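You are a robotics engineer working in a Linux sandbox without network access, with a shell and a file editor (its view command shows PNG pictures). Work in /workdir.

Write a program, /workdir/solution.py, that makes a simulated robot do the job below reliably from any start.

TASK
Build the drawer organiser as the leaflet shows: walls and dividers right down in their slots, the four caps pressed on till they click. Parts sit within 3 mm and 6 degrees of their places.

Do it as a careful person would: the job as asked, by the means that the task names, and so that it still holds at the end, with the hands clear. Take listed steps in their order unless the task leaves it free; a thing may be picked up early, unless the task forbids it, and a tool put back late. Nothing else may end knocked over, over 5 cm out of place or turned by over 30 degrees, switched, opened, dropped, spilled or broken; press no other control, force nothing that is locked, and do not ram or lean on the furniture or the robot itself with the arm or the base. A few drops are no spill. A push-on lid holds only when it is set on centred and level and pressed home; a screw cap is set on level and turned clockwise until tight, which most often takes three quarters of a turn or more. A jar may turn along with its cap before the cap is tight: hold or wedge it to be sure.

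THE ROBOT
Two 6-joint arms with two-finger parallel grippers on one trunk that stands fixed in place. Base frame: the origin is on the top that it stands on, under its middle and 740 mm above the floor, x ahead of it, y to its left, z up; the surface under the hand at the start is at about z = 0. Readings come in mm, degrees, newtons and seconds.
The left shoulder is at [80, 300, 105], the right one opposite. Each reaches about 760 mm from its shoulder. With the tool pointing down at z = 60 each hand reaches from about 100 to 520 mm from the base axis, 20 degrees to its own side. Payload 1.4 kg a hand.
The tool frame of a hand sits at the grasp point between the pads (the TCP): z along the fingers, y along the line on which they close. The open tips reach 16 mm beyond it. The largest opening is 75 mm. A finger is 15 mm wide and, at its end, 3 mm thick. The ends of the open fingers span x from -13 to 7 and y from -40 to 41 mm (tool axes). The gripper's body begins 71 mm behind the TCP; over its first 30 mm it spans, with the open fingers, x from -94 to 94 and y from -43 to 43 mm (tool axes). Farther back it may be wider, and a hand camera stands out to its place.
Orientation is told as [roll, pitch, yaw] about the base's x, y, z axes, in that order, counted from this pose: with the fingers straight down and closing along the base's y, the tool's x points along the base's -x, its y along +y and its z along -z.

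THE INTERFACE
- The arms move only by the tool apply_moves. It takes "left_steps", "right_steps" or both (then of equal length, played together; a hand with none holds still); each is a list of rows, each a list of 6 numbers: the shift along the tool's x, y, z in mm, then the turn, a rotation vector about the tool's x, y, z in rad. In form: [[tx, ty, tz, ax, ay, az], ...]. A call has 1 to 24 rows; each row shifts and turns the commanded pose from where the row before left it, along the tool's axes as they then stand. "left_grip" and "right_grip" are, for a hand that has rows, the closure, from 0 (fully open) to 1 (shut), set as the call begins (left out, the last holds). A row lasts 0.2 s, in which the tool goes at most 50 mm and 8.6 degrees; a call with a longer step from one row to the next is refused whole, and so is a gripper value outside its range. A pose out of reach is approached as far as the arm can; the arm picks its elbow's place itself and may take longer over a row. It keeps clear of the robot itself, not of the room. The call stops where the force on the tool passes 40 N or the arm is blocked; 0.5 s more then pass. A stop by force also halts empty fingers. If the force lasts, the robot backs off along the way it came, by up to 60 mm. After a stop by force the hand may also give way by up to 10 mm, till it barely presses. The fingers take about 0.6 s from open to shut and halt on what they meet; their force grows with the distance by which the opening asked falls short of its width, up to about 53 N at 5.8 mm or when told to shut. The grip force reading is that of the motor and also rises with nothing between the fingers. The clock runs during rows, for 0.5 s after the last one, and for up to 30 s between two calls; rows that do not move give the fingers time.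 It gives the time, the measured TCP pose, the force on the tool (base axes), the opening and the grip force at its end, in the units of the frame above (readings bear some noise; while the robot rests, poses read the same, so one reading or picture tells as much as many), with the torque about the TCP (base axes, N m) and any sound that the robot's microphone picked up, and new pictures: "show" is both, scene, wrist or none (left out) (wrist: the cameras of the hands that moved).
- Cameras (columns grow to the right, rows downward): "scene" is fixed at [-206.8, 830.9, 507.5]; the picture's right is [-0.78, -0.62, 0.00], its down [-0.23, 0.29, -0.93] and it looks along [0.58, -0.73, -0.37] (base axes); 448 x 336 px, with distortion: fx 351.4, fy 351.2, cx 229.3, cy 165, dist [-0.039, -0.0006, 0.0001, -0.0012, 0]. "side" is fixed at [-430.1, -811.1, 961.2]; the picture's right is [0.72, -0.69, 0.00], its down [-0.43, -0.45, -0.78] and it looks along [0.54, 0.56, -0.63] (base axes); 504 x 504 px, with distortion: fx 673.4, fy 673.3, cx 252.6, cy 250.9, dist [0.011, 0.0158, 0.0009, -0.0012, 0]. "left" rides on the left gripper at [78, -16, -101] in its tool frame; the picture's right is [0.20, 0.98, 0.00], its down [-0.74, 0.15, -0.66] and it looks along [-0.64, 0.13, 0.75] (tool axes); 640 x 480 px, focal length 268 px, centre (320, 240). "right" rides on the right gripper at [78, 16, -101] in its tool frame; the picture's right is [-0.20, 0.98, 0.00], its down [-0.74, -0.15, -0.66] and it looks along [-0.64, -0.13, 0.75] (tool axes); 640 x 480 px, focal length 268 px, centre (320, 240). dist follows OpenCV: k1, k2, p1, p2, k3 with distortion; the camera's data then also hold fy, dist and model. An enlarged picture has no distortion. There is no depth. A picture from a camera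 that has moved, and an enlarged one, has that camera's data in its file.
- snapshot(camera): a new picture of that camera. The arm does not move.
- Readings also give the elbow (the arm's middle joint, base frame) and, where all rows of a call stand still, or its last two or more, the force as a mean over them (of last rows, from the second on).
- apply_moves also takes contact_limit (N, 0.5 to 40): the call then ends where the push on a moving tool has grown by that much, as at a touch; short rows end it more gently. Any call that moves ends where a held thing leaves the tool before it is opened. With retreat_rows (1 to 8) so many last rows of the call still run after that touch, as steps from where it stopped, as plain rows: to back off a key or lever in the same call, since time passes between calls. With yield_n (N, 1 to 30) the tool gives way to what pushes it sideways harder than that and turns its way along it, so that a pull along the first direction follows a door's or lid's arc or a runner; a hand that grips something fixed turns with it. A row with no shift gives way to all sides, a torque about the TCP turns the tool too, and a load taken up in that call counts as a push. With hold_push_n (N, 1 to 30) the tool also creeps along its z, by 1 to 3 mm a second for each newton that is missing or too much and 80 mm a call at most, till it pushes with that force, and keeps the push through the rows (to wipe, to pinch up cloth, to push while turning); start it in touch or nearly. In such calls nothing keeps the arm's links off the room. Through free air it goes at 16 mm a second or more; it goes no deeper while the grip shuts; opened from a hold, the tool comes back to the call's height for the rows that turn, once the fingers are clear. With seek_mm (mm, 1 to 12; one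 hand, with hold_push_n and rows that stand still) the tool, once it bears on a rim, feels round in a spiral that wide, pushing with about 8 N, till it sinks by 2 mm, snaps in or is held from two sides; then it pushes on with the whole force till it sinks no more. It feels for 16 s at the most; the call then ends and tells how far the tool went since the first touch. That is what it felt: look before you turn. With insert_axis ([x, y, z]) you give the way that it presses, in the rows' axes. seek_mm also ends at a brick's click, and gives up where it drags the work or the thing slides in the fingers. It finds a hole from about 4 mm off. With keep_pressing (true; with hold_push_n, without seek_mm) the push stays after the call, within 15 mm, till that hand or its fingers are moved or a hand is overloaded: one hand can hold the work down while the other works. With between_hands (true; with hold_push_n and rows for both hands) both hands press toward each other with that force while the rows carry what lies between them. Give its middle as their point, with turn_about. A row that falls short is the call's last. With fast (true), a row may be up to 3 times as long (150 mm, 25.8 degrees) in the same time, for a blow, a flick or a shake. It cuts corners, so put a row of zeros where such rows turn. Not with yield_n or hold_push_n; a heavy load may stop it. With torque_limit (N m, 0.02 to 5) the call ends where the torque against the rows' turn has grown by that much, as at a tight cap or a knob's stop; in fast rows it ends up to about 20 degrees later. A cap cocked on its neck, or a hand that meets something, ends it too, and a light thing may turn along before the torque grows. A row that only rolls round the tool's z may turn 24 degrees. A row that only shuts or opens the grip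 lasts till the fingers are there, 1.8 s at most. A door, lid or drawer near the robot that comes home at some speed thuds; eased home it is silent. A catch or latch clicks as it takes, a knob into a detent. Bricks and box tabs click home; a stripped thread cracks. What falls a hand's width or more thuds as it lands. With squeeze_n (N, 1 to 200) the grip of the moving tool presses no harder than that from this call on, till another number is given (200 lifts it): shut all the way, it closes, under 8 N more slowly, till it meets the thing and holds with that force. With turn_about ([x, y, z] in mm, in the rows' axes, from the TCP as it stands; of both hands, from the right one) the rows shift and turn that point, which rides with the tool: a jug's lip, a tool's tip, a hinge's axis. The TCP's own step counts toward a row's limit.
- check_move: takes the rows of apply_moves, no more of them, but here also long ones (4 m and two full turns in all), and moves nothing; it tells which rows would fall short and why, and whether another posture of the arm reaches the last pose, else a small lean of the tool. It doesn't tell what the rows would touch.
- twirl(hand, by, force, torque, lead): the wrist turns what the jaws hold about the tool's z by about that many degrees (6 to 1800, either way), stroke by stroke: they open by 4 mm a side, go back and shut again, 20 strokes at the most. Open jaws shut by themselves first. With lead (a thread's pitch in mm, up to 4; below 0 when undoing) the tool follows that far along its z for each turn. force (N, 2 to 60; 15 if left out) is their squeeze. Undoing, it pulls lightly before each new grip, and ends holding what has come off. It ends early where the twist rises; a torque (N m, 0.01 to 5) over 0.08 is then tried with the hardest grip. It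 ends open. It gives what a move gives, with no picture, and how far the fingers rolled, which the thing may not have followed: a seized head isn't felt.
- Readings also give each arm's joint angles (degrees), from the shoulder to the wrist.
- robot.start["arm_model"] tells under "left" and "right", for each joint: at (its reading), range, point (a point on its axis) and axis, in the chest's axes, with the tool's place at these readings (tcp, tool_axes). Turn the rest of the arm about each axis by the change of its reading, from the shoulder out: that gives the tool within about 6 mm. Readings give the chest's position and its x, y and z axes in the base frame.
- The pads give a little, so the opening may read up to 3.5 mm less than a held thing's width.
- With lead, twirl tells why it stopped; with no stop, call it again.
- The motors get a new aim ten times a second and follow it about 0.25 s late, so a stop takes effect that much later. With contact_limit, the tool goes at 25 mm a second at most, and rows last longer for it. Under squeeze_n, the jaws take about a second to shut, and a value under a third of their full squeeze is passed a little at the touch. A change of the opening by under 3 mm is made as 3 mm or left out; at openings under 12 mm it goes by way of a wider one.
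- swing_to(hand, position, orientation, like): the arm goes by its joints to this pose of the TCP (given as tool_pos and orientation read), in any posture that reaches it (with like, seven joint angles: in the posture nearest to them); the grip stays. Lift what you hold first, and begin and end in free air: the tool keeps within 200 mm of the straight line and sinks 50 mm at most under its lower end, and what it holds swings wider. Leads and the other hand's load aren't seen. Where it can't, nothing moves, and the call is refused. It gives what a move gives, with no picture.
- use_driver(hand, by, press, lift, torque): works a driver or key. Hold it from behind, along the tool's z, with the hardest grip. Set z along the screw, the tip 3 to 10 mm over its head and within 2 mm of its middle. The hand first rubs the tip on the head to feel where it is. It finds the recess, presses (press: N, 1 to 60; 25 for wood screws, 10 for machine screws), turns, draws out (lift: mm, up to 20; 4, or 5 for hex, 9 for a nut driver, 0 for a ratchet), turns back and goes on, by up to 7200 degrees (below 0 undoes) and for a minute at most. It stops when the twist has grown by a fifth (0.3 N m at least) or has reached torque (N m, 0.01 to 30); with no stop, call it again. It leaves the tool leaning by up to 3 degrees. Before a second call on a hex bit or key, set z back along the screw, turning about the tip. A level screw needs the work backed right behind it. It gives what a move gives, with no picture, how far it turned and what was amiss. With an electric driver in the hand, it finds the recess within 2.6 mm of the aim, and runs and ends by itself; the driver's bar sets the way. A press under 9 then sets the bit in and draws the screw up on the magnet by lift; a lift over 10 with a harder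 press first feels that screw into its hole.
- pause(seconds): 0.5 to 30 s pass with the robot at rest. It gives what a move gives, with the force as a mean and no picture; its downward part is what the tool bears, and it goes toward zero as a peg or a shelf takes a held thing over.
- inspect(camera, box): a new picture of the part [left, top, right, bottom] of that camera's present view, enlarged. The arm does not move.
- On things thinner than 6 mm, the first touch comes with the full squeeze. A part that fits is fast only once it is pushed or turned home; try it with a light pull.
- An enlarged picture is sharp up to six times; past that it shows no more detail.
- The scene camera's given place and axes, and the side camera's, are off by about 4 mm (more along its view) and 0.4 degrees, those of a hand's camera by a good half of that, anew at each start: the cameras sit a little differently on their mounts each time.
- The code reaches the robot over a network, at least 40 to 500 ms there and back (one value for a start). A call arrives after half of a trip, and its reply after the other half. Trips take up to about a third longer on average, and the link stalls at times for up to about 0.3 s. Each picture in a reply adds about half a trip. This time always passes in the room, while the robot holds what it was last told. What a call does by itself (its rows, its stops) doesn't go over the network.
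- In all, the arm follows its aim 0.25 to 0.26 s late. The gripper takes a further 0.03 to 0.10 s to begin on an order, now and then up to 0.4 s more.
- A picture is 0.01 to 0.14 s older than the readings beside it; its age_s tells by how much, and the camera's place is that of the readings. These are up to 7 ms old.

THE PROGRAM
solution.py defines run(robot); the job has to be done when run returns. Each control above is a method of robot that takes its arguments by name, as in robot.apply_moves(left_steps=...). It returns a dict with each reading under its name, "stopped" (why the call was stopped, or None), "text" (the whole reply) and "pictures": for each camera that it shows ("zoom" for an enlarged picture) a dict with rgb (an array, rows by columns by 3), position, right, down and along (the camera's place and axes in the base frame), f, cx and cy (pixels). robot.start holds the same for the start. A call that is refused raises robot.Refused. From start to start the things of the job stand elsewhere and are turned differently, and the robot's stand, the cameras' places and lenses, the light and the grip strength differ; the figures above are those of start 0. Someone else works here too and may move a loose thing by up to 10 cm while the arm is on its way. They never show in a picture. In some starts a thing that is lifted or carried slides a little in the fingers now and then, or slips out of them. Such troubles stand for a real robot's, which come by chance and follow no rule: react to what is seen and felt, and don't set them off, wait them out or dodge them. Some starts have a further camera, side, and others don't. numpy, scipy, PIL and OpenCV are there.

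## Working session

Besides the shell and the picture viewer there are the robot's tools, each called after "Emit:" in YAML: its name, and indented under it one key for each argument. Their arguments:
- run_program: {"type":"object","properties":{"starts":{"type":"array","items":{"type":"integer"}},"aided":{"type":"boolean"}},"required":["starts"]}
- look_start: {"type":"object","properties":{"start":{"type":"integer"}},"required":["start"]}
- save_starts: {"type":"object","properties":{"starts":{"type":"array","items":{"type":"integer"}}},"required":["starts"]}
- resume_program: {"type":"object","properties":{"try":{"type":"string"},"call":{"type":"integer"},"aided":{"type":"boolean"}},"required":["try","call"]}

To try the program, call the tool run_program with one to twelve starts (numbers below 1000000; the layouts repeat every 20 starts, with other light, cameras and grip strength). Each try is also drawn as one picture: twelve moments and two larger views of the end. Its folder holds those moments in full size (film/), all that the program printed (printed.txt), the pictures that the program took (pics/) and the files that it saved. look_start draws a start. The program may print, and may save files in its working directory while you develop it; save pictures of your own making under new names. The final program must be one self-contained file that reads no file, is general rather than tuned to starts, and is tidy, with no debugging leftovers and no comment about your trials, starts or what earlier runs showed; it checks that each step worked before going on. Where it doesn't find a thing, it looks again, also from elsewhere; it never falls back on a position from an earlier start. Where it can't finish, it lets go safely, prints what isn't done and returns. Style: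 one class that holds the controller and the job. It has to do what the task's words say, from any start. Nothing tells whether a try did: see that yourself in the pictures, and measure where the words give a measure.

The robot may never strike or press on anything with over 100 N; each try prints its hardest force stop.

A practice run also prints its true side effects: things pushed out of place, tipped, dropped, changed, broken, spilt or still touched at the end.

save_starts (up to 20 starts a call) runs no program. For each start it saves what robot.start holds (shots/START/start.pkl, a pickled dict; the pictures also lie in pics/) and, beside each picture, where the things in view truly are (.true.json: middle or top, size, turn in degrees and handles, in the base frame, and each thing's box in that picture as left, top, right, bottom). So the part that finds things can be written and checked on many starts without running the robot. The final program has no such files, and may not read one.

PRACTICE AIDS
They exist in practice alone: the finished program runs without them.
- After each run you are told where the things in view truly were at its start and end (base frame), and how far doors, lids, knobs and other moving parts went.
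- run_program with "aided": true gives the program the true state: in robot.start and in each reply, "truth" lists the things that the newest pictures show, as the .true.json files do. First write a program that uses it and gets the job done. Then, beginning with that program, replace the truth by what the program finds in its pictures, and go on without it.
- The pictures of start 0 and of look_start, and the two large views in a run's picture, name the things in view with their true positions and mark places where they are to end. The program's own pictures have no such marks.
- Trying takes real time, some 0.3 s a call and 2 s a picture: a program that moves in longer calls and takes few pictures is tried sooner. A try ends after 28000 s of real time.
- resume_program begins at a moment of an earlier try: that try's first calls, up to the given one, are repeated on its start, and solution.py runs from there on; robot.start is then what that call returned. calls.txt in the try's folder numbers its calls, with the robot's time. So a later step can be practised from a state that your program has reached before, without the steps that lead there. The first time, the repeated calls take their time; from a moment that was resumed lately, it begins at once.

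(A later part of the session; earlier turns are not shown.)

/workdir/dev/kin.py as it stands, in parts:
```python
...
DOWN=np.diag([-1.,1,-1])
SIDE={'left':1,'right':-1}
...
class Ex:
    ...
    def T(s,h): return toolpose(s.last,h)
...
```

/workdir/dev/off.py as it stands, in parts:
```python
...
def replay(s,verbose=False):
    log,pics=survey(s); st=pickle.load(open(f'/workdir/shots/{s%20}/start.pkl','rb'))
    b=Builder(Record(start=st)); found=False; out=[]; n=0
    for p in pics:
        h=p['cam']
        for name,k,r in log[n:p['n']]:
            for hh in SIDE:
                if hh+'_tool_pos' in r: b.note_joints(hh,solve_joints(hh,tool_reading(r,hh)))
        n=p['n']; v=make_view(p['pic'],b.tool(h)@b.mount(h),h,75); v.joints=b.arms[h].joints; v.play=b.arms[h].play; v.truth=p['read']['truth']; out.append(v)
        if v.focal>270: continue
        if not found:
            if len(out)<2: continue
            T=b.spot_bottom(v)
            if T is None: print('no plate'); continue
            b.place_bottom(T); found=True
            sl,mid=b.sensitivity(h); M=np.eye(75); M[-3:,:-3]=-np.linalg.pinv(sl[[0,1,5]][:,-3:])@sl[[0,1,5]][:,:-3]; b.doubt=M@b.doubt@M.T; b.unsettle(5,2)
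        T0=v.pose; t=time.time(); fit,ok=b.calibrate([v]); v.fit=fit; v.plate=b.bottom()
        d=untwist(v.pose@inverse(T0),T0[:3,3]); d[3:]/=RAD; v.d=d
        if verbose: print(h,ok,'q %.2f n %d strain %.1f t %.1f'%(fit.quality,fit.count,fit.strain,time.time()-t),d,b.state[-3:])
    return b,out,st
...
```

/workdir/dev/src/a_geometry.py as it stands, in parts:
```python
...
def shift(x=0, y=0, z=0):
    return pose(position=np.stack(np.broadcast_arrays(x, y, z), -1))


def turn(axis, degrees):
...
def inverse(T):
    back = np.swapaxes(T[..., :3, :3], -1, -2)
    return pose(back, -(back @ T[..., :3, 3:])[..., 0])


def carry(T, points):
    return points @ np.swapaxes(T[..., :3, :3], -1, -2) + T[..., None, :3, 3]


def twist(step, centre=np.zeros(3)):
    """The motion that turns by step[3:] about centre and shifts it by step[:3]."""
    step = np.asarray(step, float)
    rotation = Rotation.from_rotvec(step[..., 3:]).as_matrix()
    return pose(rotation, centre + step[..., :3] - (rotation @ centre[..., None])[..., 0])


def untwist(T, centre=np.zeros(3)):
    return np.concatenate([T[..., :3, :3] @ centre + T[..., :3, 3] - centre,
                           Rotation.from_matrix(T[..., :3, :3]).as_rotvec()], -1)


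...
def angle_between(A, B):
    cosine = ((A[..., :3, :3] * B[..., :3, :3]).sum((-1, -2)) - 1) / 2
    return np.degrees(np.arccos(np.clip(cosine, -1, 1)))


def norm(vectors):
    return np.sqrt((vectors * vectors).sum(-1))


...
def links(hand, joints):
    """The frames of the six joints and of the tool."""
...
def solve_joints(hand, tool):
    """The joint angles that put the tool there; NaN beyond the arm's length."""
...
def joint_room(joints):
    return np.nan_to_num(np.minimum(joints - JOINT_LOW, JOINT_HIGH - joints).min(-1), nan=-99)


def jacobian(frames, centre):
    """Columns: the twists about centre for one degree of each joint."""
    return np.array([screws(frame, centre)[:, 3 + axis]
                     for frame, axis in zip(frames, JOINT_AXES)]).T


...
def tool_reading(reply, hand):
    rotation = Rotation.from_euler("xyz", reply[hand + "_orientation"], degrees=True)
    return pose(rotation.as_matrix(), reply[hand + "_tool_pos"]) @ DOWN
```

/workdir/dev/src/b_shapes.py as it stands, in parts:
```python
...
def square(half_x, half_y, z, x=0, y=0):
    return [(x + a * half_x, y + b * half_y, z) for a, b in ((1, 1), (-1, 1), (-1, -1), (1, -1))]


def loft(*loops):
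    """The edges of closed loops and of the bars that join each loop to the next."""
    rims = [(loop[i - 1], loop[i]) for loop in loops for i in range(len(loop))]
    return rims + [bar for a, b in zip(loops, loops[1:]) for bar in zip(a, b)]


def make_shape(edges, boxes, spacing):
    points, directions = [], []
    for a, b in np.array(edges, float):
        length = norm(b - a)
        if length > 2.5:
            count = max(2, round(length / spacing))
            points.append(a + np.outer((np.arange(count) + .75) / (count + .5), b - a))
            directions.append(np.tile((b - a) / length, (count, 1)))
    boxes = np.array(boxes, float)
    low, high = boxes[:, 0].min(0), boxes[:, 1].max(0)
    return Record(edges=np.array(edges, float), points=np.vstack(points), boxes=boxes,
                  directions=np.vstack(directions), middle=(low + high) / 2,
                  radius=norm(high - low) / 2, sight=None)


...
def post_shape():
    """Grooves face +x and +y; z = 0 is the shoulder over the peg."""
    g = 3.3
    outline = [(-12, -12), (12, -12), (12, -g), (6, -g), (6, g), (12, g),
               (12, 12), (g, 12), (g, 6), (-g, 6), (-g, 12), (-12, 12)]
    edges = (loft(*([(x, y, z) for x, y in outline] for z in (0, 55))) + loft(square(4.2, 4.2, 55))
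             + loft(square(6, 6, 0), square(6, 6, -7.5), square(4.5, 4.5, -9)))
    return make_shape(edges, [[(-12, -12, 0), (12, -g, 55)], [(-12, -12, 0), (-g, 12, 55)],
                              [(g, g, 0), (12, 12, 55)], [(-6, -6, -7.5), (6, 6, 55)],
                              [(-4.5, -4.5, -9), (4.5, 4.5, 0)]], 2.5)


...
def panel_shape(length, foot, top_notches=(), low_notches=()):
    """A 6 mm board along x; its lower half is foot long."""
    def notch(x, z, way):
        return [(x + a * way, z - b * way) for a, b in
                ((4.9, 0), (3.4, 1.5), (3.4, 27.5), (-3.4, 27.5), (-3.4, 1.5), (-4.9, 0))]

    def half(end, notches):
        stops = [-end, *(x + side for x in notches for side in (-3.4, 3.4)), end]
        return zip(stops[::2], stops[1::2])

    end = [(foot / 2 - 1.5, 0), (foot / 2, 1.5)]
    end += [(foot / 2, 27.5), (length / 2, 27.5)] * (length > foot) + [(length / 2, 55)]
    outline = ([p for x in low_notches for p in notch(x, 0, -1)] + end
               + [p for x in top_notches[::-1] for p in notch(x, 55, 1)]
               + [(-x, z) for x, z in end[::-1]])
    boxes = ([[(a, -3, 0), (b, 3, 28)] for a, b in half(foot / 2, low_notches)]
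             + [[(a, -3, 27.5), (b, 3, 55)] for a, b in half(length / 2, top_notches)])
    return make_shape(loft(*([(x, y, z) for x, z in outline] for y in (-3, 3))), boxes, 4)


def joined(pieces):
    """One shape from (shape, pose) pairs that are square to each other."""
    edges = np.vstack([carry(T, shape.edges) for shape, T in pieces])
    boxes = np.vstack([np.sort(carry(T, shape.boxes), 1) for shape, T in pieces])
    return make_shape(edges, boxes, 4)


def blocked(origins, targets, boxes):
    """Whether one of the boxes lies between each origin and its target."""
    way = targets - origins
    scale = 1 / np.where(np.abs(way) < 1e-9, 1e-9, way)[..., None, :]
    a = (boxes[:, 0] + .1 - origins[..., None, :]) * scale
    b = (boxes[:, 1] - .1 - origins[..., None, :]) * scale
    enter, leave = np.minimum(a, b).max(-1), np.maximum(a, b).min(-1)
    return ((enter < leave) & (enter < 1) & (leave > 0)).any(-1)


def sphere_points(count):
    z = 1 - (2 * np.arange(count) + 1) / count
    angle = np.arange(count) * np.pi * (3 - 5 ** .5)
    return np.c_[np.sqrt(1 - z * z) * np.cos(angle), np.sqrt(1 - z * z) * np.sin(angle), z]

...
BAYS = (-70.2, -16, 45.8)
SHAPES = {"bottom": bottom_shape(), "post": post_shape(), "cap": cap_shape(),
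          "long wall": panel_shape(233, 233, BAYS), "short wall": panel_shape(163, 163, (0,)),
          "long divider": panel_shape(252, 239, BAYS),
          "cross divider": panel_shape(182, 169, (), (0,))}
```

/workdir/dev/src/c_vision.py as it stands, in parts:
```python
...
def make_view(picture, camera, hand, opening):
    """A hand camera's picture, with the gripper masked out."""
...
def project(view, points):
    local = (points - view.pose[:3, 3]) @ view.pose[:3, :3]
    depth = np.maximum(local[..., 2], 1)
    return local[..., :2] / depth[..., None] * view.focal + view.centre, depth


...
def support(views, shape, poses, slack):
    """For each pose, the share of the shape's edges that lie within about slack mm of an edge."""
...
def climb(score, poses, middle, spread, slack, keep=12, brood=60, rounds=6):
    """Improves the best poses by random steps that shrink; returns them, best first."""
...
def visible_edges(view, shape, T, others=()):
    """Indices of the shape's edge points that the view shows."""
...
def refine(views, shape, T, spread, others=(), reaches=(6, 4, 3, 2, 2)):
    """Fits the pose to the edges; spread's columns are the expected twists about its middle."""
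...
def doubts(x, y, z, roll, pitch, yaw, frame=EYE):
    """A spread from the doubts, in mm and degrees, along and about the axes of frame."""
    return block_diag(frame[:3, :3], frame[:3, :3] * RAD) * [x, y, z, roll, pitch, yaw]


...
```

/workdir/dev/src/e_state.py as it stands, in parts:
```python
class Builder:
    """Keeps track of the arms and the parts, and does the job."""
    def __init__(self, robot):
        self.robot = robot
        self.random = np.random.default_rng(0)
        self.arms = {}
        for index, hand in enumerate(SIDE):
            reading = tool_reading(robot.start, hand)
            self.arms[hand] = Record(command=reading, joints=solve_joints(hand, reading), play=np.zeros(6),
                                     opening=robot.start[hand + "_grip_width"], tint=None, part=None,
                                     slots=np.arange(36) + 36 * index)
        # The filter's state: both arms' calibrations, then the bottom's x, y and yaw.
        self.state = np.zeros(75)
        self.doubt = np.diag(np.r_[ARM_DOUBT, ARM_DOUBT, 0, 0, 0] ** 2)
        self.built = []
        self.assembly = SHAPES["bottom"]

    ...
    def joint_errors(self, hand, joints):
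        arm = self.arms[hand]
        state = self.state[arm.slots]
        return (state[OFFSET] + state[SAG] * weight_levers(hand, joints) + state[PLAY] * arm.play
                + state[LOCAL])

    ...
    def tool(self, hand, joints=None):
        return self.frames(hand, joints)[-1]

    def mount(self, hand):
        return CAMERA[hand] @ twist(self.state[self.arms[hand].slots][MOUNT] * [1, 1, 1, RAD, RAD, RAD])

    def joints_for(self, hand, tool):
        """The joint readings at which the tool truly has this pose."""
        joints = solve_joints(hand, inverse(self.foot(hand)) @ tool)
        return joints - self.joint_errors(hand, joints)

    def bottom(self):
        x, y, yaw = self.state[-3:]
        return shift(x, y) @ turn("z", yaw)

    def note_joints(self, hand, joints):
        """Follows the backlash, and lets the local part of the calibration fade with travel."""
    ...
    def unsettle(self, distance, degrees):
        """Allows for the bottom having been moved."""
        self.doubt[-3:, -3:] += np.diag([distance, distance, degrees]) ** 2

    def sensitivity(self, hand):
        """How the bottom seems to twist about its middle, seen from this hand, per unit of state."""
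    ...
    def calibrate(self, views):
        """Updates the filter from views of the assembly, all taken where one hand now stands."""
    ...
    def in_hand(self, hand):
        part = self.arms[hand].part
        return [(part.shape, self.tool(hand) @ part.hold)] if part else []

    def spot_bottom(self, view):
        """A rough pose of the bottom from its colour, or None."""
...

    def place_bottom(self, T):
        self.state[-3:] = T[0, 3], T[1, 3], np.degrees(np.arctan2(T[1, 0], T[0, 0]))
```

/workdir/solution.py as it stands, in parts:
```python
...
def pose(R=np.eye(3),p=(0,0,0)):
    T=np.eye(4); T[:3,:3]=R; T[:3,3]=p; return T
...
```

View /workdir/dev/m.png

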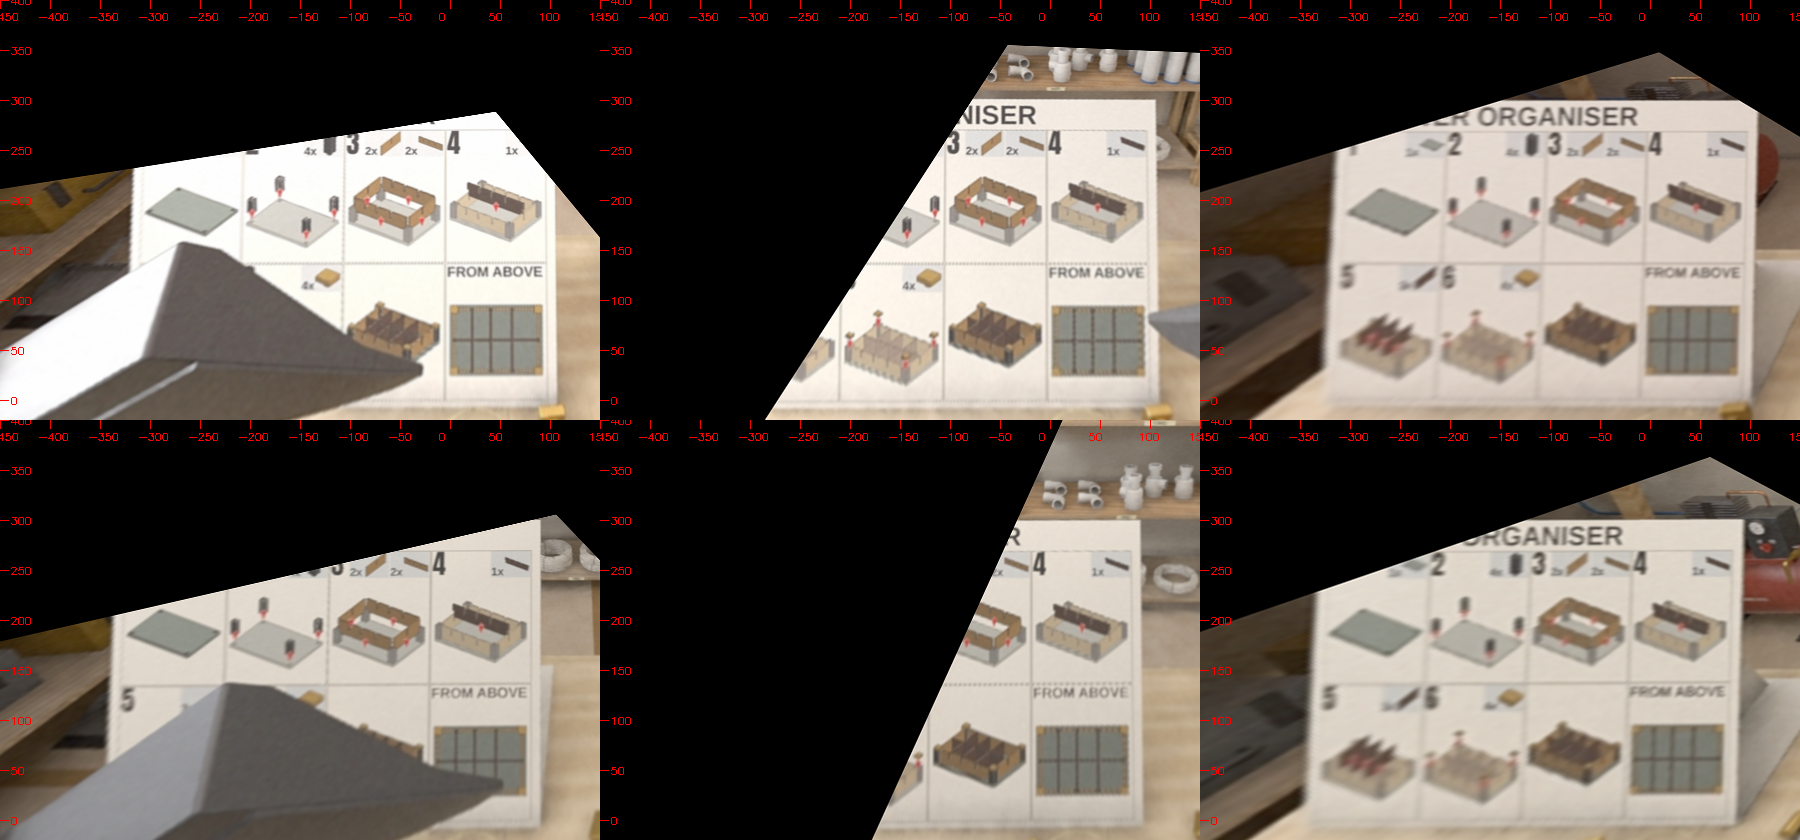

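```bash
cd /workdir/dev; export OMP_NUM_THREADS=1 OPENBLAS_NUM_THREADS=1
python3 - <<'E'
s=open('src/b_shapes.py').read()
s=s.replace('''def make_shape(edges, boxes, spacing):
    points''','''def make_shape(edges, boxes, spacing, solids=None):
    """solids are fewer boxes, for collisions."""
    points''')
s=s.replace('''radius=norm(high - low) / 2, sight=None)''','''radius=norm(high - low) / 2, sight=None,
                  solids=boxes if solids is None else np.array(solids, float))''')
s=s.replace('''[(-4.5, -4.5, -9), (4.5, 4.5, 0)]], 2.5)''','''[(-4.5, -4.5, -9), (4.5, 4.5, 0)]], 2.5,
                      [[(-12, -12, 0), (12, 12, 55)], [(-6, -6, -9), (6, 6, 0)]])''')
s=s.replace('''for y in (-3, 3))), boxes, 4)''','''for y in (-3, 3))), boxes, 4,
                      [[(-length / 2, -3, 0), (length / 2, 3, 55)]])''')
s=s.replace('''    edges = np.vstack([carry(T, shape.edges) for shape, T in pieces])
    boxes = np.vstack([np.sort(carry(T, shape.boxes), 1) for shape, T in pieces])
    return make_shape(edges, boxes, 4)
''','''    edges = np.vstack([carry(T, shape.edges) for shape, T in pieces])
    boxes = np.vstack([np.sort(carry(T, shape.boxes), 1) for shape, T in pieces])
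    solids = np.vstack([np.sort(carry(T, shape.solids), 1) for shape, T in pieces])
    return make_shape(edges, boxes, 4, solids)


def block_shape(*boxes):
    edges = [edge for (a, b, c), (d, e, f) in boxes for edge in loft(
        *(square((d - a) / 2, (e - b) / 2, z, (a + d) / 2, (b + e) / 2) for z in (c, f)))]
    return make_shape(edges, boxes, 5)


def rack_shape(half_width, front, back, rows, holders, strips=()):
    """A board with pairs of holders for rows of panels, and strips for posts and caps."""
    return block_shape([(-half_width, front, 0), (half_width, back, 9)],
                       *([(x - 8, y + side - 3.5, 9), (x + 8, y + side + 3.5, 21)]
                         for x in (-holders, holders) for y in rows for side in (-7, 7)),
                       *([(-112, y - 13, 9), (112, y + 13, 18)] for y in strips))
''')
s+='''

# Each kind's places in the bottom's frame, and the turns that leave it as it is.
CORNERS = [shift(x, y, 12) @ turn("z", 180 + 90 * i) for i, (x, y, _) in enumerate(square(123, 88, 0))]
PLACES = {"post": CORNERS,
          "long wall": [shift(0, y, 12) for y in (-88, 88)],
          "short wall": [shift(x, 0, 12) @ turn("z", 90) for x in (-123, 123)],
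          "long divider": [shift(0, 0, 12)],
          "cross divider": [shift(x, 0, 12) @ turn("z", 90) for x in BAYS],
          "cap": [shift(z=55) @ corner for corner in CORNERS]}
ALIKE = {kind: turn("z", np.arange(0, 360, step)) for kind, step in (
    ("post", 360), ("long wall", 360), ("short wall", 180), ("long divider", 360),
    ("cross divider", 180), ("cap", 90))}
STEPS = (("post",), ("long wall", "short wall"), ("long divider",), ("cross divider",), ("cap",))
'''
open('src/b_shapes.py','w').write(s)
E
cat > src/d_grasps.py <<'E'

# ---------------------------------------------------------------------------------------------
# Room for the hand, and ways to hold each kind of part

FINGER = np.array([(x, r, z, r) for z, r, low, high, count in (
    (14.5, 1.5, -6.5, 4, 4), (10, 2, -10, 4, 4), (5, 2.5, -14, 3.5, 4), (-1, 3, -19, 3, 5),
    (-8, 4, -24, 2.5, 5), (-17, 5.5, -30, 1, 5), (-28, 7.5, -39, -1, 4), (-40, 10, -50, -3.5, 4),
    (-55, 12, -93, -5.5, 6)) for x in np.linspace(low, high, count)])
PALM = np.array([(x, y, -73, 12) for x in np.linspace(-90, -4, 5) for y in (-33, -11, 11, 33)]
                + [(-44, 0, z, 38) for z in (-105, -135, -165)] + [(15, 0, -120, 14), (45, 0, -120, 14)])
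PAD = np.array([(x, 0, z) for x in (-5.5, -2.5, .5, 3.5) for z in np.arange(-9.5, 16, 3)])
PAD_CELL = 9.0  # mm^2 of pad for each of its points


def hand_spheres(hand, opening):
    """Rows of x, y, z and radius in the tool's frame."""
    finger = FINGER + [0, opening / 2, 0, 0]
    return np.vstack([finger, finger * [1, -1, 1, 1], PALM, [82, -16 * SIDE[hand], -105, 20]])


def make_room(pieces):
    """The solids of (shape, pose) pairs, ready for distance queries."""
    return Record(frames=np.array([inverse(T @ shift(*box.mean(0))) for shape, T in pieces
                                   for box in shape.solids], np.float32).reshape(-1, 4, 4),
                  halves=np.array([(box[1] - box[0]) / 2 for shape, _ in pieces
                                   for box in shape.solids], np.float32).reshape(-1, 3))


def clearance(room, poses, spheres, table=True, enough=40):
    """For each pose, the least gap between the spheres and the room's solids or the table."""
    centres, radii = carry(np.float32(poses), np.float32(spheres[:, :3])), np.float32(spheres[:, 3])
    least = np.minimum((centres[..., 2] - radii).min(-1) if table else enough, enough) + 0 * poses[:, 0, 0]
    if not len(poses):
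        return least
    low, high = centres.min((0, 1)), centres.max((0, 1))
    for frame, half in zip(room.frames, room.halves):
        middle = inverse(frame)[:3, 3]
        reach = np.abs(frame[:3, :3]).T @ half + radii.max() + enough
        if (middle + reach > low).all() and (middle - reach < high).all():
            x, y, z = (np.abs(centres @ frame[k, :3] + frame[k, 3]) - half[k] for k in range(3))
            gap = (np.sqrt(np.maximum(x, 0) ** 2 + np.maximum(y, 0) ** 2 + np.maximum(z, 0) ** 2)
                   + np.minimum(np.maximum(np.maximum(x, y), z), 0))
            least = np.minimum(least, (gap - radii).min(-1))
    return least


def make_grasps(kind):
    """Tool poses in the part's frame, with the width and the cost of each grip."""
    shape = SHAPES[kind]
    if kind == "post":
        sides, tilts, spots, width, wanted = 4, range(-180, 180, 10), product([0], (10, 20, 30, 40)), 24, 230
    elif kind == "cap":
        sides, tilts, spots, width, wanted = 4, range(-180, 180, 10), product([0], (3, 4.5, 6, 7.5)), 24, 110
    else:
        along = np.arange(-105, 106, 15)
        sides, tilts, width, wanted = 2, range(-60, 61, 10), 6, 280
        spots = product(along[np.abs(along) < shape.radius - 15], (28, 38))
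    poses = np.array([turn("z", 360 / sides * side) @ shift(x, 0, z) @ turn("y", tilt) @ DOWN @ shift(z=-11)
                      for (x, z), side, tilt in product(spots, range(sides), tilts)])
    boxes = shape.boxes if width == 6 else shape.solids[:1]
    pads = carry(poses, PAD)[:, :, None]
    area = PAD_CELL * ((pads > boxes[:, 0]) & (pads < boxes[:, 1])).all(-1).any(-1).sum(-1)
    palm = clearance(make_room([(shape, EYE)]), poses, hand_spheres("left", 0)[2 * len(FINGER):], False)
    lever = norm((carry(poses, np.array([[0, 0, 5]]))[:, 0] - shape.middle)[:, :2])
    keep = (area > .55 * wanted) & (palm > 6)
    cost = 3 * np.maximum(0, 1 - area / wanted) + (lever / 70) ** 2
    return Record(poses=poses[keep], cost=cost[keep], width=width)


GRASPS = {kind: make_grasps(kind) for kind in PLACES}

E
cat > t.py <<'E'
from dbg import *
import json
print({k:len(g.poses) for k,g in GRASPS.items()})
KIND={'long organiser wall':'long wall','short organiser wall':'short wall','corner post':'post','post cap':'cap','organiser bottom':'bottom'}
def feas(h,k,T,lift,room,M=6):
    G=T@GRASPS[k].poses; m=np.minimum(joint_room(solve_joints(h,G)),joint_room(solve_joints(h,shift(z=lift)@G)))
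    ok=m>M; ok[ok]=clearance(room,G[ok],hand_spheres(h,GRASPS[k].width+8))>1
    return np.where(ok,GRASPS[k].cost,np.inf)
for s in range(20):
    tr=json.load(open(f'/workdir/shots/{s}/pics/000_scene.true.json'))['things']; P=[(KIND.get(t['name'],t['name']),shift(*t['centre'])@turn('z',t['yaw'])@shift(*-SHAPES[KIND.get(t['name'],t['name'])].middle)) for t in tr]
    B=P[0][1]; built=[(SHAPES['bottom'],B)]; o=''
    for k in PLACES:
        o+=' | '
        for S in PLACES[k]:
            room=make_room(built); r=''
            for h in SIDE:
                c=np.min([feas(h,k,B@S@A,18 if k in('post','cap') else 60,room) for A in (ALIKE[k] if k!='long wall' and k!='long divider' else ALIKE['short wall'])],0)
                if k in('post','cap'): r+=h[0].upper() if c.min()<9 else ''
                else:
                    p=np.min([feas(h,k,T,30,make_room([])) for kk,T in P if kk==k],0)
                    r+=h[0].upper()+'%.0f'%(10*c[p<9].min()) if (c+p).min()<19 else h[0] if c.min()<9 else ''
            o+=(r or '--')+' '
        built+=[(SHAPES[k],B@S) for S in PLACES[k]]
    print(s,tr[0]['centre'][:2],tr[0]['yaw'],o)
E
python3 t.py
```

```text
{'post': 576, 'long wall': 434, 'short wall': 360, 'long divider': 488, 'cross divider': 426, 'cap': 576}
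0 [310.0, -68.0] -1.0  | LR LR LR LR  | L0R1 L0R1  | L1R0 L1R0  | L0R1  | lR0 lR0 lR0  | LR LR LR R 
1 [351.0, 23.0] -177.0  | LR LR LR LR  | L0R1 L0R1  | L0R0 L0R0  | L0R6  | lR1 lR1 lR1  | LR R L LR 
2 [325.0, 47.0] 91.0  | LR LR LR LR  | L0R1 L0R1  | L0R0 L0R1  | L0R6  | lR1 lR1 lR1  | LR LR R L 
3 [360.0, -50.0] -90.0  | LR LR LR LR  | L0R1 L0R1  | L1R0 L1R0  | L0R1  | lR1 lR1 lR0  | R L LR LR 
4 [371.0, -158.0] -1.0  | LR LR LR R  | R0 L0R0  | lR0 lR0  | L2R0  | lR0 lR0 lR0  | LR LR R R 
5 [393.0, 20.0] -176.0  | LR LR LR LR  | L0R1 L0R1  | L0R1 L0R0  | L0R6  | lR1 lR1 lR1  | LR R L LR 
6 [355.0, -167.0] 3.0  | LR LR LR R  | R0 L0R0  | lR0 lR0  | L2R0  | lR0 lR0 lR0  | LR LR R R 
7 [440.0, 56.0] 89.0  | LR LR LR L  | L2R1 L0R1  | L1R0 L1R1  | L0R6  | lR1 lR1 lR1  | LR LR R L 
8 [374.0, -148.0] -172.0  | LR R LR LR  | L0R0 R0  | lR0 lR0  | L2R1  | lR0 lR0 lR0  | R R LR LR 
9 [325.0, -61.0] -92.0  | LR LR LR LR  | L0R1 L0R1  | lR0 lR0  | L0R1  | lR1 lR0 lR0  | R L LR LR 
10 [334.0, -109.0] -169.0  | LR LR LR LR  | L0R0 R0  | lR0 lR0  | L0R1  | lR0 lR0 lR0  | R R LR LR 
11 [322.0, -5.0] 83.0  | LR LR LR LR  | L0R1 L0R1  | L1R0 L1R0  | L0R1  | lR0 lR1 lR1  | LR LR R L 
12 [281.0, -25.0] -173.0  | LR LR LR LR  | L0R1 L0R1  | L1R0 L1R0  | L0R1  | lR1 lR0 lR0  | LR R LR LR 
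13 [400.0, 18.0] 10.0  | LR LR LR LR  | L0R1 L0R1  | L1R0 L1  | L0R1  | lR1 lR1 lR1  | L LR LR -- 
14 [427.0, -179.0] 0.0  | LR LR LR R  | R0 L2R0  | lR0 --  | L2R0  | lR0 lR0 lR1  | L LR R R 
15 [326.0, -23.0] 174.0  | LR LR LR LR  | L0R1 L0R1  | lR0 lR0  | L0R1  | lR1 lR1 lR0  | LR R L LR 
16 [339.0, -3.0] -84.0  | LR LR LR LR  | L0R1 L0R1  | lR0 lR0  | L0R1  | lR1 lR1 lR1  | R L LR LR 
17 [437.0, 53.0] 177.0  | LR LR L LR  | L0R1 L0R1  | R1 L1R0  | L0R6  | lR1 lR1 lR1  | LR R -- LR 
18 [443.0, -26.0] -179.0  | LR LR LR LR  | L0R1 lR1  | L1 L1R0  | L0R1  | lR1 lR1 lR1  | LR R L LR 
19 [403.0, 51.0] 170.0  | LR LR LR LR  | L0R1 L0R1  | L1R1 L0R0  | L0R6  | lR1 lR1 lR1  | LR R L LR 
```

```bash
cd /workdir/dev; python3 - <<'E'
s=open('src/e_state.py').read()
s=s.replace('''        self.built = []
''','''        self.parts = []
        self.fixtures = []
''')
s=s.replace('''        self.state[-3:] = T[0, 3], T[1, 3], np.degrees(np.arctan2(T[1, 0], T[0, 0]))
''','''        self.state[-3:] = T[0, 3], T[1, 3], np.degrees(np.arctan2(T[1, 0], T[0, 0]))
        slope = self.sensitivity(hand)[0][[0, 1, 5]]
        follow = np.eye(len(self.state))
        follow[-3:] = np.c_[-np.linalg.solve(slope[:, -3:], slope[:, :-3]), np.zeros((3, 3))]
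        self.doubt = follow @ self.doubt @ follow.T
        self.unsettle(5, 2)
''').replace("def place_bottom(self, T):","def place_bottom(self, hand, T):\n        \"\"\"Starts the bottom's pose afresh from where this hand sees it.\"\"\"")
open('src/e_state.py','w').write(s)
s=open('off.py').read()
import re
s=s.replace("b.place_bottom(T)","b.place_bottom(h,T)"); s=re.sub(r"            sl,mid=b.sens.*\n","",s)
open('off.py','w').write(s)
s=open('src/d_grasps.py').read()
s=s.replace("product([0], (3, 4.5, 6, 7.5)), 24, 110","product([0], (3, 4.5, 6, 7.5, 9)), 24, 110")
s+='''
# The robot's own feet and its camera mast.
ROBOT = block_shape([(0, 235, 0), (120, 365, 300)], [(0, -365, 0), (120, -235, 300)],
                    [(-60, -70, 0), (130, 70, 400)])
REST = np.array([55, -25, 105, 70, 0, 0])
MIRROR = {"left": np.ones(6), "right": np.array([-1, 1, 1, 1, -1, -1])}


class Setback(Exception):
    pass
'''.replace('''

class Setback(Exception):
    pass
''','')
open('src/d_grasps.py','w').write(s)
E
cat > src/f_motion.py <<'E'

    # -----------------------------------------------------------------------------------------
    # Moving

    def send(self, hand, commands=(), still=0, opening=None, **options):
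        """Plays commanded poses, then some still rows; returns whether all of it ran."""
        arm = self.arms[hand]
        path = [arm.command]
        for goal in commands:
            start, step = path[-1], untwist(inverse(path[-1]) @ goal)
            count = int(max(norm(step[:3]) / 45, norm(step[3:]) / .14)) + 1
            path.extend(start @ twist(np.outer(np.arange(1, count + 1) / count, step)))
        path = np.array(path + path[-1:] * still)
        rows = untwist(inverse(path[:-1]) @ path[1:])
        if opening is not None:
            options[hand + "_grip"] = float(np.clip(1 - opening / 75, 0, 1))
        for first in range(0, len(rows), 24):
            reply = self.robot.apply_moves(**{hand + "_steps": rows[first:first + 24].tolist()}, **options)
            self.take_readings(reply)
            if reply["stopped"]:
                arm.command = tool_reading(reply, hand)
                return False
        arm.command = path[-1]
        return True

    def take_readings(self, reply):
        self.reply = reply
        for hand, arm in self.arms.items():
            self.note_joints(hand, solve_joints(hand, tool_reading(reply, hand)))
            arm.opening = reply[hand + "_grip_width"]

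    def send_joints(self, hand, joints, **options):
        return self.send(hand, links(hand, np.clip(joints, JOINT_LOW, JOINT_HIGH))[-1], **options)

    def line(self, hand, goal, pace=15, **options):
        """Moves the tool straight to goal, by pace mm a row."""
        start = self.tool(hand)
        step = untwist(inverse(start) @ goal)
        count = int(max(norm(step[:3]), 200 * norm(step[3:])) / pace) + 1
        joints = self.joints_for(hand, start @ twist(np.outer(np.arange(1, count + 1) / count, step)))
        return np.isfinite(joints).all() and self.send_joints(hand, joints, **options)

    def miss(self, hand, goal, points):
        """How far points, given in the tool's frame, are from where the pose goal puts them."""
        return carry(self.tool(hand), points) - carry(goal, points)

    def settle(self, hand, goal, points, sideways=.5, upright=1.5, tries=5):
        """Works against the joints' friction until the points are near enough to their aims."""
        arm = self.arms[hand]
        for _ in range(tries):
            miss = self.miss(hand, goal, points)
            if norm(miss[:, :2]).max() < sideways and np.abs(miss[:, 2]).max() < upright:
                return True
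            aim = self.joints_for(hand, goal)
            lead = np.clip(solve_joints(hand, arm.command) - arm.joints, -.8, .8)
            if not np.isfinite(aim + lead).all() or not self.send_joints(hand, [aim + lead]):
                break
        return False

    def room(self, *without):
        """Everything on the table but these parts."""
        return make_room([(self.assembly, self.bottom()), (ROBOT, EYE), *self.fixtures,
                          *((part.shape, part.pose) for part in self.parts
                            if part.state == "loose" and not any(part is other for other in without))])

    def bulk(self, hand, opening):
        """Spheres round the hand and what it holds."""
        spheres, part = hand_spheres(hand, opening), self.arms[hand].part
        if part:
            points = carry(part.hold, part.shape.points[::2])
            spheres = np.vstack([spheres, np.c_[points, np.ones(len(points))]])
        return spheres

    def route(self, hand, goal, opening):
        """A path of joint angles to goal that keeps clear of everything known, or None."""
        start, room = self.arms[hand].joints, self.room()
        spheres = self.bulk(hand, max(opening, self.arms[hand].opening))
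        errors, foot = self.joint_errors(hand, goal), self.foot(hand)
        wrist = np.array([(0, 0, z, 45) for z in (0, 40, 80)])

        def gaps(joints):
            frames = links(hand, joints + errors)
            tools = foot @ frames[-1]
            return tools, np.minimum(clearance(room, tools, spheres, enough=20),
                                     clearance(room, foot @ frames[4], wrist, enough=20))

        def path_through(corners):
            path = []
            for a, b in zip(corners, corners[1:]):
                count = int(np.abs((b - a) * [1.6, 1.6, 1.3, 1, 1, .7]).max() / 1.5) + 1
                path.extend(a + np.outer(np.arange(1, count + 1) / count, b - a))
            return np.array(path)

        ends, end_gaps = gaps(np.array([start, goal]))
        raise_by = np.array([0, -1, 0, 0, 0, 0])
        plans = [[start + a * raise_by, goal + b * raise_by]
                 for a, b in sorted(product((0, 7, 15, 26), repeat=2), key=sum)]
        for _ in range(150):
            a, b = (end + self.random.uniform(4, 24) * raise_by
                    + self.random.normal(size=6) * [2, 3, 5, 5, 3, 3] for end in (start, goal))
            between = (a + b) / 2 + self.random.normal(size=6) * [12, 8, 12, 12, 12, 25] + 8 * raise_by
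            plans.append(list(np.clip([a, between, b], JOINT_LOW + 3, JOINT_HIGH - 3)))
        for plan in plans:
            path = path_through([start, *plan, goal])
            for stride in (6, 1):
                tools, gap = gaps(path[::stride])
                away = norm(tools[:, None, :3, 3] - ends[:, :3, 3]) + 2 * angle_between(tools[:, None], ends)
                if (gap < np.minimum(16, (end_gaps - 1.5 + .2 * away).min(1))).any():
                    break
            else:
                return path
        return None

    def travel(self, hand, goal, opening=None):
        """Goes to these joint angles by a free path."""
        arm = self.arms[hand]
        other = "left" if hand == "right" else "right"
        if np.abs(goal - REST * MIRROR[hand]).max() > 1:
            self.rest(other)
        path = self.route(hand, goal, opening or arm.opening) if np.isfinite(goal).all() else None
        if path is None:
            return False
        marks = [0]
        for index in range(len(path)):
            ramp = min(len(marks), 1 + (len(path) - index) // 3, 5)
            if index - marks[-1] >= ramp or index == len(path) - 1:
                marks.append(index)
        if not self.send_joints(hand, path[marks[1:]], still=1, opening=opening):
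            return False
        arm.command = links(hand, goal + .15 * np.clip(arm.joints - goal, -2, 2))[-1]
        return True

    def rest(self, hand):
        if np.abs(self.arms[hand].joints - REST * MIRROR[hand]).max() > 3:
            self.travel(hand, REST * MIRROR[hand])

    def press(self, hand, goal, force, point, rows=3, **options):
        """Commands the pose goal, leaning on the soft joints so as to push with force at point."""
        aim = self.joints_for(hand, goal)
        torques = jacobian(self.frames(hand), point)[:3].T @ force / RAD / 1000
        start = solve_joints(hand, self.arms[hand].command)
        joints = start + np.outer(np.arange(1, rows + 1) / rows, aim + torques / STIFFNESS - start)
        return np.isfinite(joints).all() and self.send_joints(hand, joints, **options)

    # -----------------------------------------------------------------------------------------
    # Looking

    def camera(self, hand):
        return self.tool(hand) @ self.mount(hand)

    def view(self, hand, points=None):
        """A picture from this hand, enlarged round the points if they fill little of it."""
        camera = self.camera(hand)
        half = 320
        if points is not None:
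            pixels = project(Record(pose=camera, focal=268, centre=np.array([320, 240])), points)[0]
            low, high = np.clip([pixels.min(0), pixels.max(0)], 0, [640, 480])
            half = 4 * int(np.ceil(max(56, *((high - low) / [2, 1.5] + 8)) / 4))
        if half < 260:
            size = np.array([half, half * 3 // 4])
            middle = np.clip(np.int32((low + high) / 2), size, [640, 480] - size)
            box = np.r_[middle - size, middle + size].tolist()
            picture = self.robot.inspect(camera=hand, box=box)["pictures"]["zoom"]
        else:
            picture = self.robot.snapshot(camera=hand)["pictures"][hand]
        return make_view(picture, camera, hand, self.arms[hand].opening)
E
cat > devkit.py <<'E'

# ======================================= dev only
import pickle, time, os
np.set_printoptions(precision=2,suppress=True,linewidth=190); cv2.setNumThreads(1)
class Counting:
    def __init__(s,r): s.r=r; s.n=0; s.start=r.start; s.Refused=r.Refused; s.truth=r.start.get('truth'); s.log=[]
    def __getattr__(s,name):
        def f(**k):
            s.n+=1; r=getattr(s.r,name)(**k); s.truth=r.get('truth') or s.truth
            if r.get('stopped'): print('   [%d] STOP'%s.n,r['stopped'])
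            for l in r['text'].split('\n'):
                if 'sound' in l or 'hear' in l: print('   [%d]'%s.n,l)
            return r
        return f
def canvas(v,k=1,g=.7): return cv2.resize(np.uint8(255*np.clip(v.image[...,::-1]/255.,0,1)**g),None,fx=k,fy=k,interpolation=cv2.INTER_CUBIC)
def overlay(v,pieces,col=(0,255,0),r=5):
    img=canvas(v)
    for i,(sh,T) in enumerate(pieces):
        ix=visible_edges(v,sh,T,pieces[:i]+pieces[i+1:])
        for u in project(v,carry(T,sh.points[ix]))[0]: cv2.circle(img,tuple(np.int32(u*8)),r,col,-1,cv2.LINE_AA,3)
    return img
def deg(x): return np.r_[x[:3],x[3:]/RAD]
def checkpoint(b,name):
    pickle.dump(({k:v for k,v in b.__dict__.items() if k not in('robot','reply')},b.robot.n),open(f'ck_{name}.pkl','wb')); print('checkpoint',name,b.robot.n)
def restore(b,path):
    d,n=pickle.load(open(path,'rb')); b.__dict__.update(d); b.robot.n=n
def shot(b,v,pieces,tag=''): cv2.imwrite('o%04d_%s.jpg'%(b.robot.n,tag),overlay(v,pieces))
E
cat > build.sh <<'E'
#!/bin/bash
# build.sh [extra files appended after devkit]; without arguments: the final program
cd /workdir/dev
if [ $# = 0 ]; then cat src/*.py > ../solution.py; else cat src/*.py devkit.py "$@" > ../solution.py; fi
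python3 -m py_compile ../solution.py && wc -l ../solution.py
E
chmod +x build.sh
cat > ex1.py <<'E'
KIND={'long organiser wall':'long wall','short organiser wall':'short wall','corner post':'post','post cap':'cap','organiser bottom':'bottom'}
def begin(b):
    found=False
    Q=[[-20,3,78,70,-30,102],[-42,10,76,78,-20,105],[-45,-15,110,78,0,0],[-70,0,75,76,42,-102],[-28,-10,82,80,33,-95]]
    b.assembly=SHAPES['bottom']; b.state[-3]=1000
    for h in SIDE:
        for q in Q:
            b.travel(h,q*MIRROR[h]); v=b.view(h)
            if not found: b.place_bottom(h,b.spot_bottom(v)); found=True
            f,ok=b.calibrate([v]); print(h,ok,'%.2f'%f.quality,end='; ')
    out=[]
    for t in b.robot.start['truth']:
        k=KIND.get(t['name'],t['name']); out.append((k,shift(*t['centre'])@turn('z',t['yaw'])@shift(*-SHAPES[k].middle)))
    B=min((out[0][1],out[0][1]@turn('z',180)),key=lambda T:angle_between(T,b.bottom())); G=b.bottom()@inverse(B)
    b.parts=[Record(kind=k,shape=SHAPES[k],pose=G@T,state='loose',hold=None) for k,T in out[1:]]
    L=[p.pose for p in b.parts if p.kind=='long wall'][1]@shift(z=-9.5); R=[p.pose for p in b.parts if p.kind=='cross divider'][0]@shift(z=-9.5)
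    b.fixtures=[(rack_shape(132,-78,211,(-46,0,46),102,(111,176)),L),(rack_shape(114,-119,119,(-96,-48,0,48,96),57),R),(block_shape([(-320,0,-5),(105,305,0)]),L@shift(y=243)@turn('x',62))]
    b.placed=[(SHAPES['bottom'],EYE)]
def feas(b,h,k,T,lift,room,op,M=6):
    G=T@GRASPS[k].poses; m=np.minimum(joint_room(b.joints_for(h,G)),joint_room(b.joints_for(h,shift(z=lift)@G)))
    ok=m>M; ok[ok]=clearance(room,G[ok],hand_spheres(h,op))>(.5 if k=='cap' else 3)
    tilt=np.degrees(np.arccos(np.clip(-G[:,2,2],-1,1)))
    return np.where(ok,GRASPS[k].cost+(tilt/40)**2+2/np.maximum(m,1),np.inf)
def choose(b,part,slots,hands=SIDE):
    k=part.kind; best=(np.inf,); w=GRASPS[k].width
    for h in hands:
        c=feas(b,h,k,part.pose,35,b.room(part),w+20)
        for i,S in slots:
            for A in ALIKE[k]:
                d=c+feas(b,h,k,b.bottom()@S@A@shift(z=3*(k=='cap')),25 if w>6 else 64,b.room(part),w+8)
                if d.min()<best[0]: best=(d.min(),h,GRASPS[k].poses[d.argmin()],S@A,i)
    return best
def squared(hold,shape):
    n=hold[:3,:3][:,np.abs(hold[1,:3]).argmax()]; n=n*np.sign(n[1]); m=carry(hold,shape.middle[None])[0]
    return twist(np.r_[0,-m[1],0,np.cross(n,[0,1,0])],m)@hold
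def see_hold(b,h,part,d=(1.5,.7,1.5,.5,2,.5)):
    T=b.tool(h); v=b.view(h,carry(T@part.hold,part.shape.points)); f=refine([v],part.shape,T@part.hold,doubts(*d,T),reaches=(8,6,4,3,2,2))
    new=inverse(T)@f.pose; print('  hold q %.2f n %d'%(f.quality,f.count),deg(untwist(new@inverse(part.hold))),'off square',deg(untwist(new@inverse(squared(new,part.shape))))[[1,3,5]]); shot(b,v,[(part.shape,f.pose)],'hold')
    if f.quality>.5: part.hold=new
def take(b,h,part,g):
    w=GRASPS[part.kind].width; sh=part.shape
    assert b.travel(h,b.joints_for(h,shift(z=35)@part.pose@g),opening=w+20)
    v=b.view(h,carry(part.pose,sh.points)); S=doubts(2,2,.7,.5,.5,2) if w>6 else doubts(2,2,.7,.7,.2,.5,part.pose)
    T=climb(lambda p,s:support([v],sh,p,s),twist(b.random.normal(size=(500,6))@S.T,part.pose[:3,3])@part.pose,sh.middle,S/2,2)[0][0]
    f=refine([v],sh,T,S,[(p.shape,p.pose) for p in b.parts if p is not part and p.state=='loose']); print('take',part.kind,h,'q %.2f'%f.quality,deg(untwist(f.pose@inverse(part.pose),part.pose[:3,3])),'tool',deg(untwist(part.pose@g@DOWN))); shot(b,v,[(sh,f.pose)],'take'); part.pose=f.pose
    G=part.pose@g; b.line(h,G,pace=10); b.settle(h,G,np.array([[0,0,10.]]),1,1)
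    T0=b.tool(h); b.send(h,still=4,opening=0); print('  width',b.arms[h].opening,'moved',deg(untwist(inverse(T0)@b.tool(h))))
    part.hold=squared(inverse(b.tool(h))@part.pose,sh); part.state='held'; b.arms[h].part=part
    b.line(h,shift(z=35)@b.tool(h),pace=8,still=1); see_hold(b,h,part)
def err(b,h,part,S): return deg(untwist(inverse(b.bottom()@S)@b.tool(h)@part.hold))
def hover(b,h,part,S,z):
    assert b.travel(h,b.joints_for(h,b.bottom()@S@shift(z=z)@inverse(part.hold)))
    v=b.view(h); T0=inverse(b.bottom())@b.tool(h); f,ok=b.calibrate([v]); print('  cal',ok,'q %.2f n %d'%(f.quality,f.count),deg(untwist(inverse(T0)@inverse(b.bottom())@b.tool(h))),b.state[-3:]); shot(b,v,[(b.assembly,b.bottom())]+b.in_hand(h),'hover')
    see_hold(b,h,part,(.5,.5,.5,.3,.5,.3))
def release(b,h,part,S):
    b.send_joints(h,[b.arms[h].joints]); b.send(h,still=3,opening=GRASPS[part.kind].width+12); b.arms[h].part=None; part.state='placed'; part.place=S
    b.line(h,shift(z=32)@b.tool(h),pace=8,still=1)
    b.placed.append((part.shape,S)); b.assembly=joined(b.placed); b.unsettle(.5,.2)
    T=b.bottom()@S; v=b.view(h,carry(T,part.shape.points)); f=refine([v],part.shape,T,doubts(1,1,2,1,1,2,T),[(sh,b.bottom()@P) for sh,P in b.placed[:-1]],reaches=(8,6,4,3,2,2)); print('  after q %.2f'%f.quality,deg(untwist(inverse(T)@f.pose))); shot(b,v,[(part.shape,f.pose)],'after')
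def put_post(b,h,part,S):
    hover(b,h,part,S,24); tip=carry(part.hold,np.array([[0,0,-9.]])); at=lambda z:b.bottom()@S@shift(z=z)@inverse(part.hold)
    b.line(h,at(13),pace=5); b.settle(h,at(13),tip); print('  at 13',err(b,h,part,S))
    for z in (8,3,-3):
        b.line(h,at(z),pace=2.5); print('  at',z,err(b,h,part,S),b.reply[h+'_force'])
    release(b,h,part,S)
E
cat > ex1run.py <<'E'
def run(robot):
    b=Builder(Counting(robot)); begin(b); checkpoint(b,'begin'); slots=list(enumerate(CORNERS))
    for n in range(4):
        posts=[p for p in b.parts if p.kind=='post' and p.state=='loose']
        c,part=min(((choose(b,p,slots),p) for p in posts),key=lambda x:x[0][0]); _,h,g,S,i=c; slots=[s for s in slots if s[0]!=i]
        take(b,h,part,g); put_post(b,h,part,S); checkpoint(b,f'post{n}')
E
./build.sh ex1.py ex1run.py
```

```text
974 ../solution.py
```

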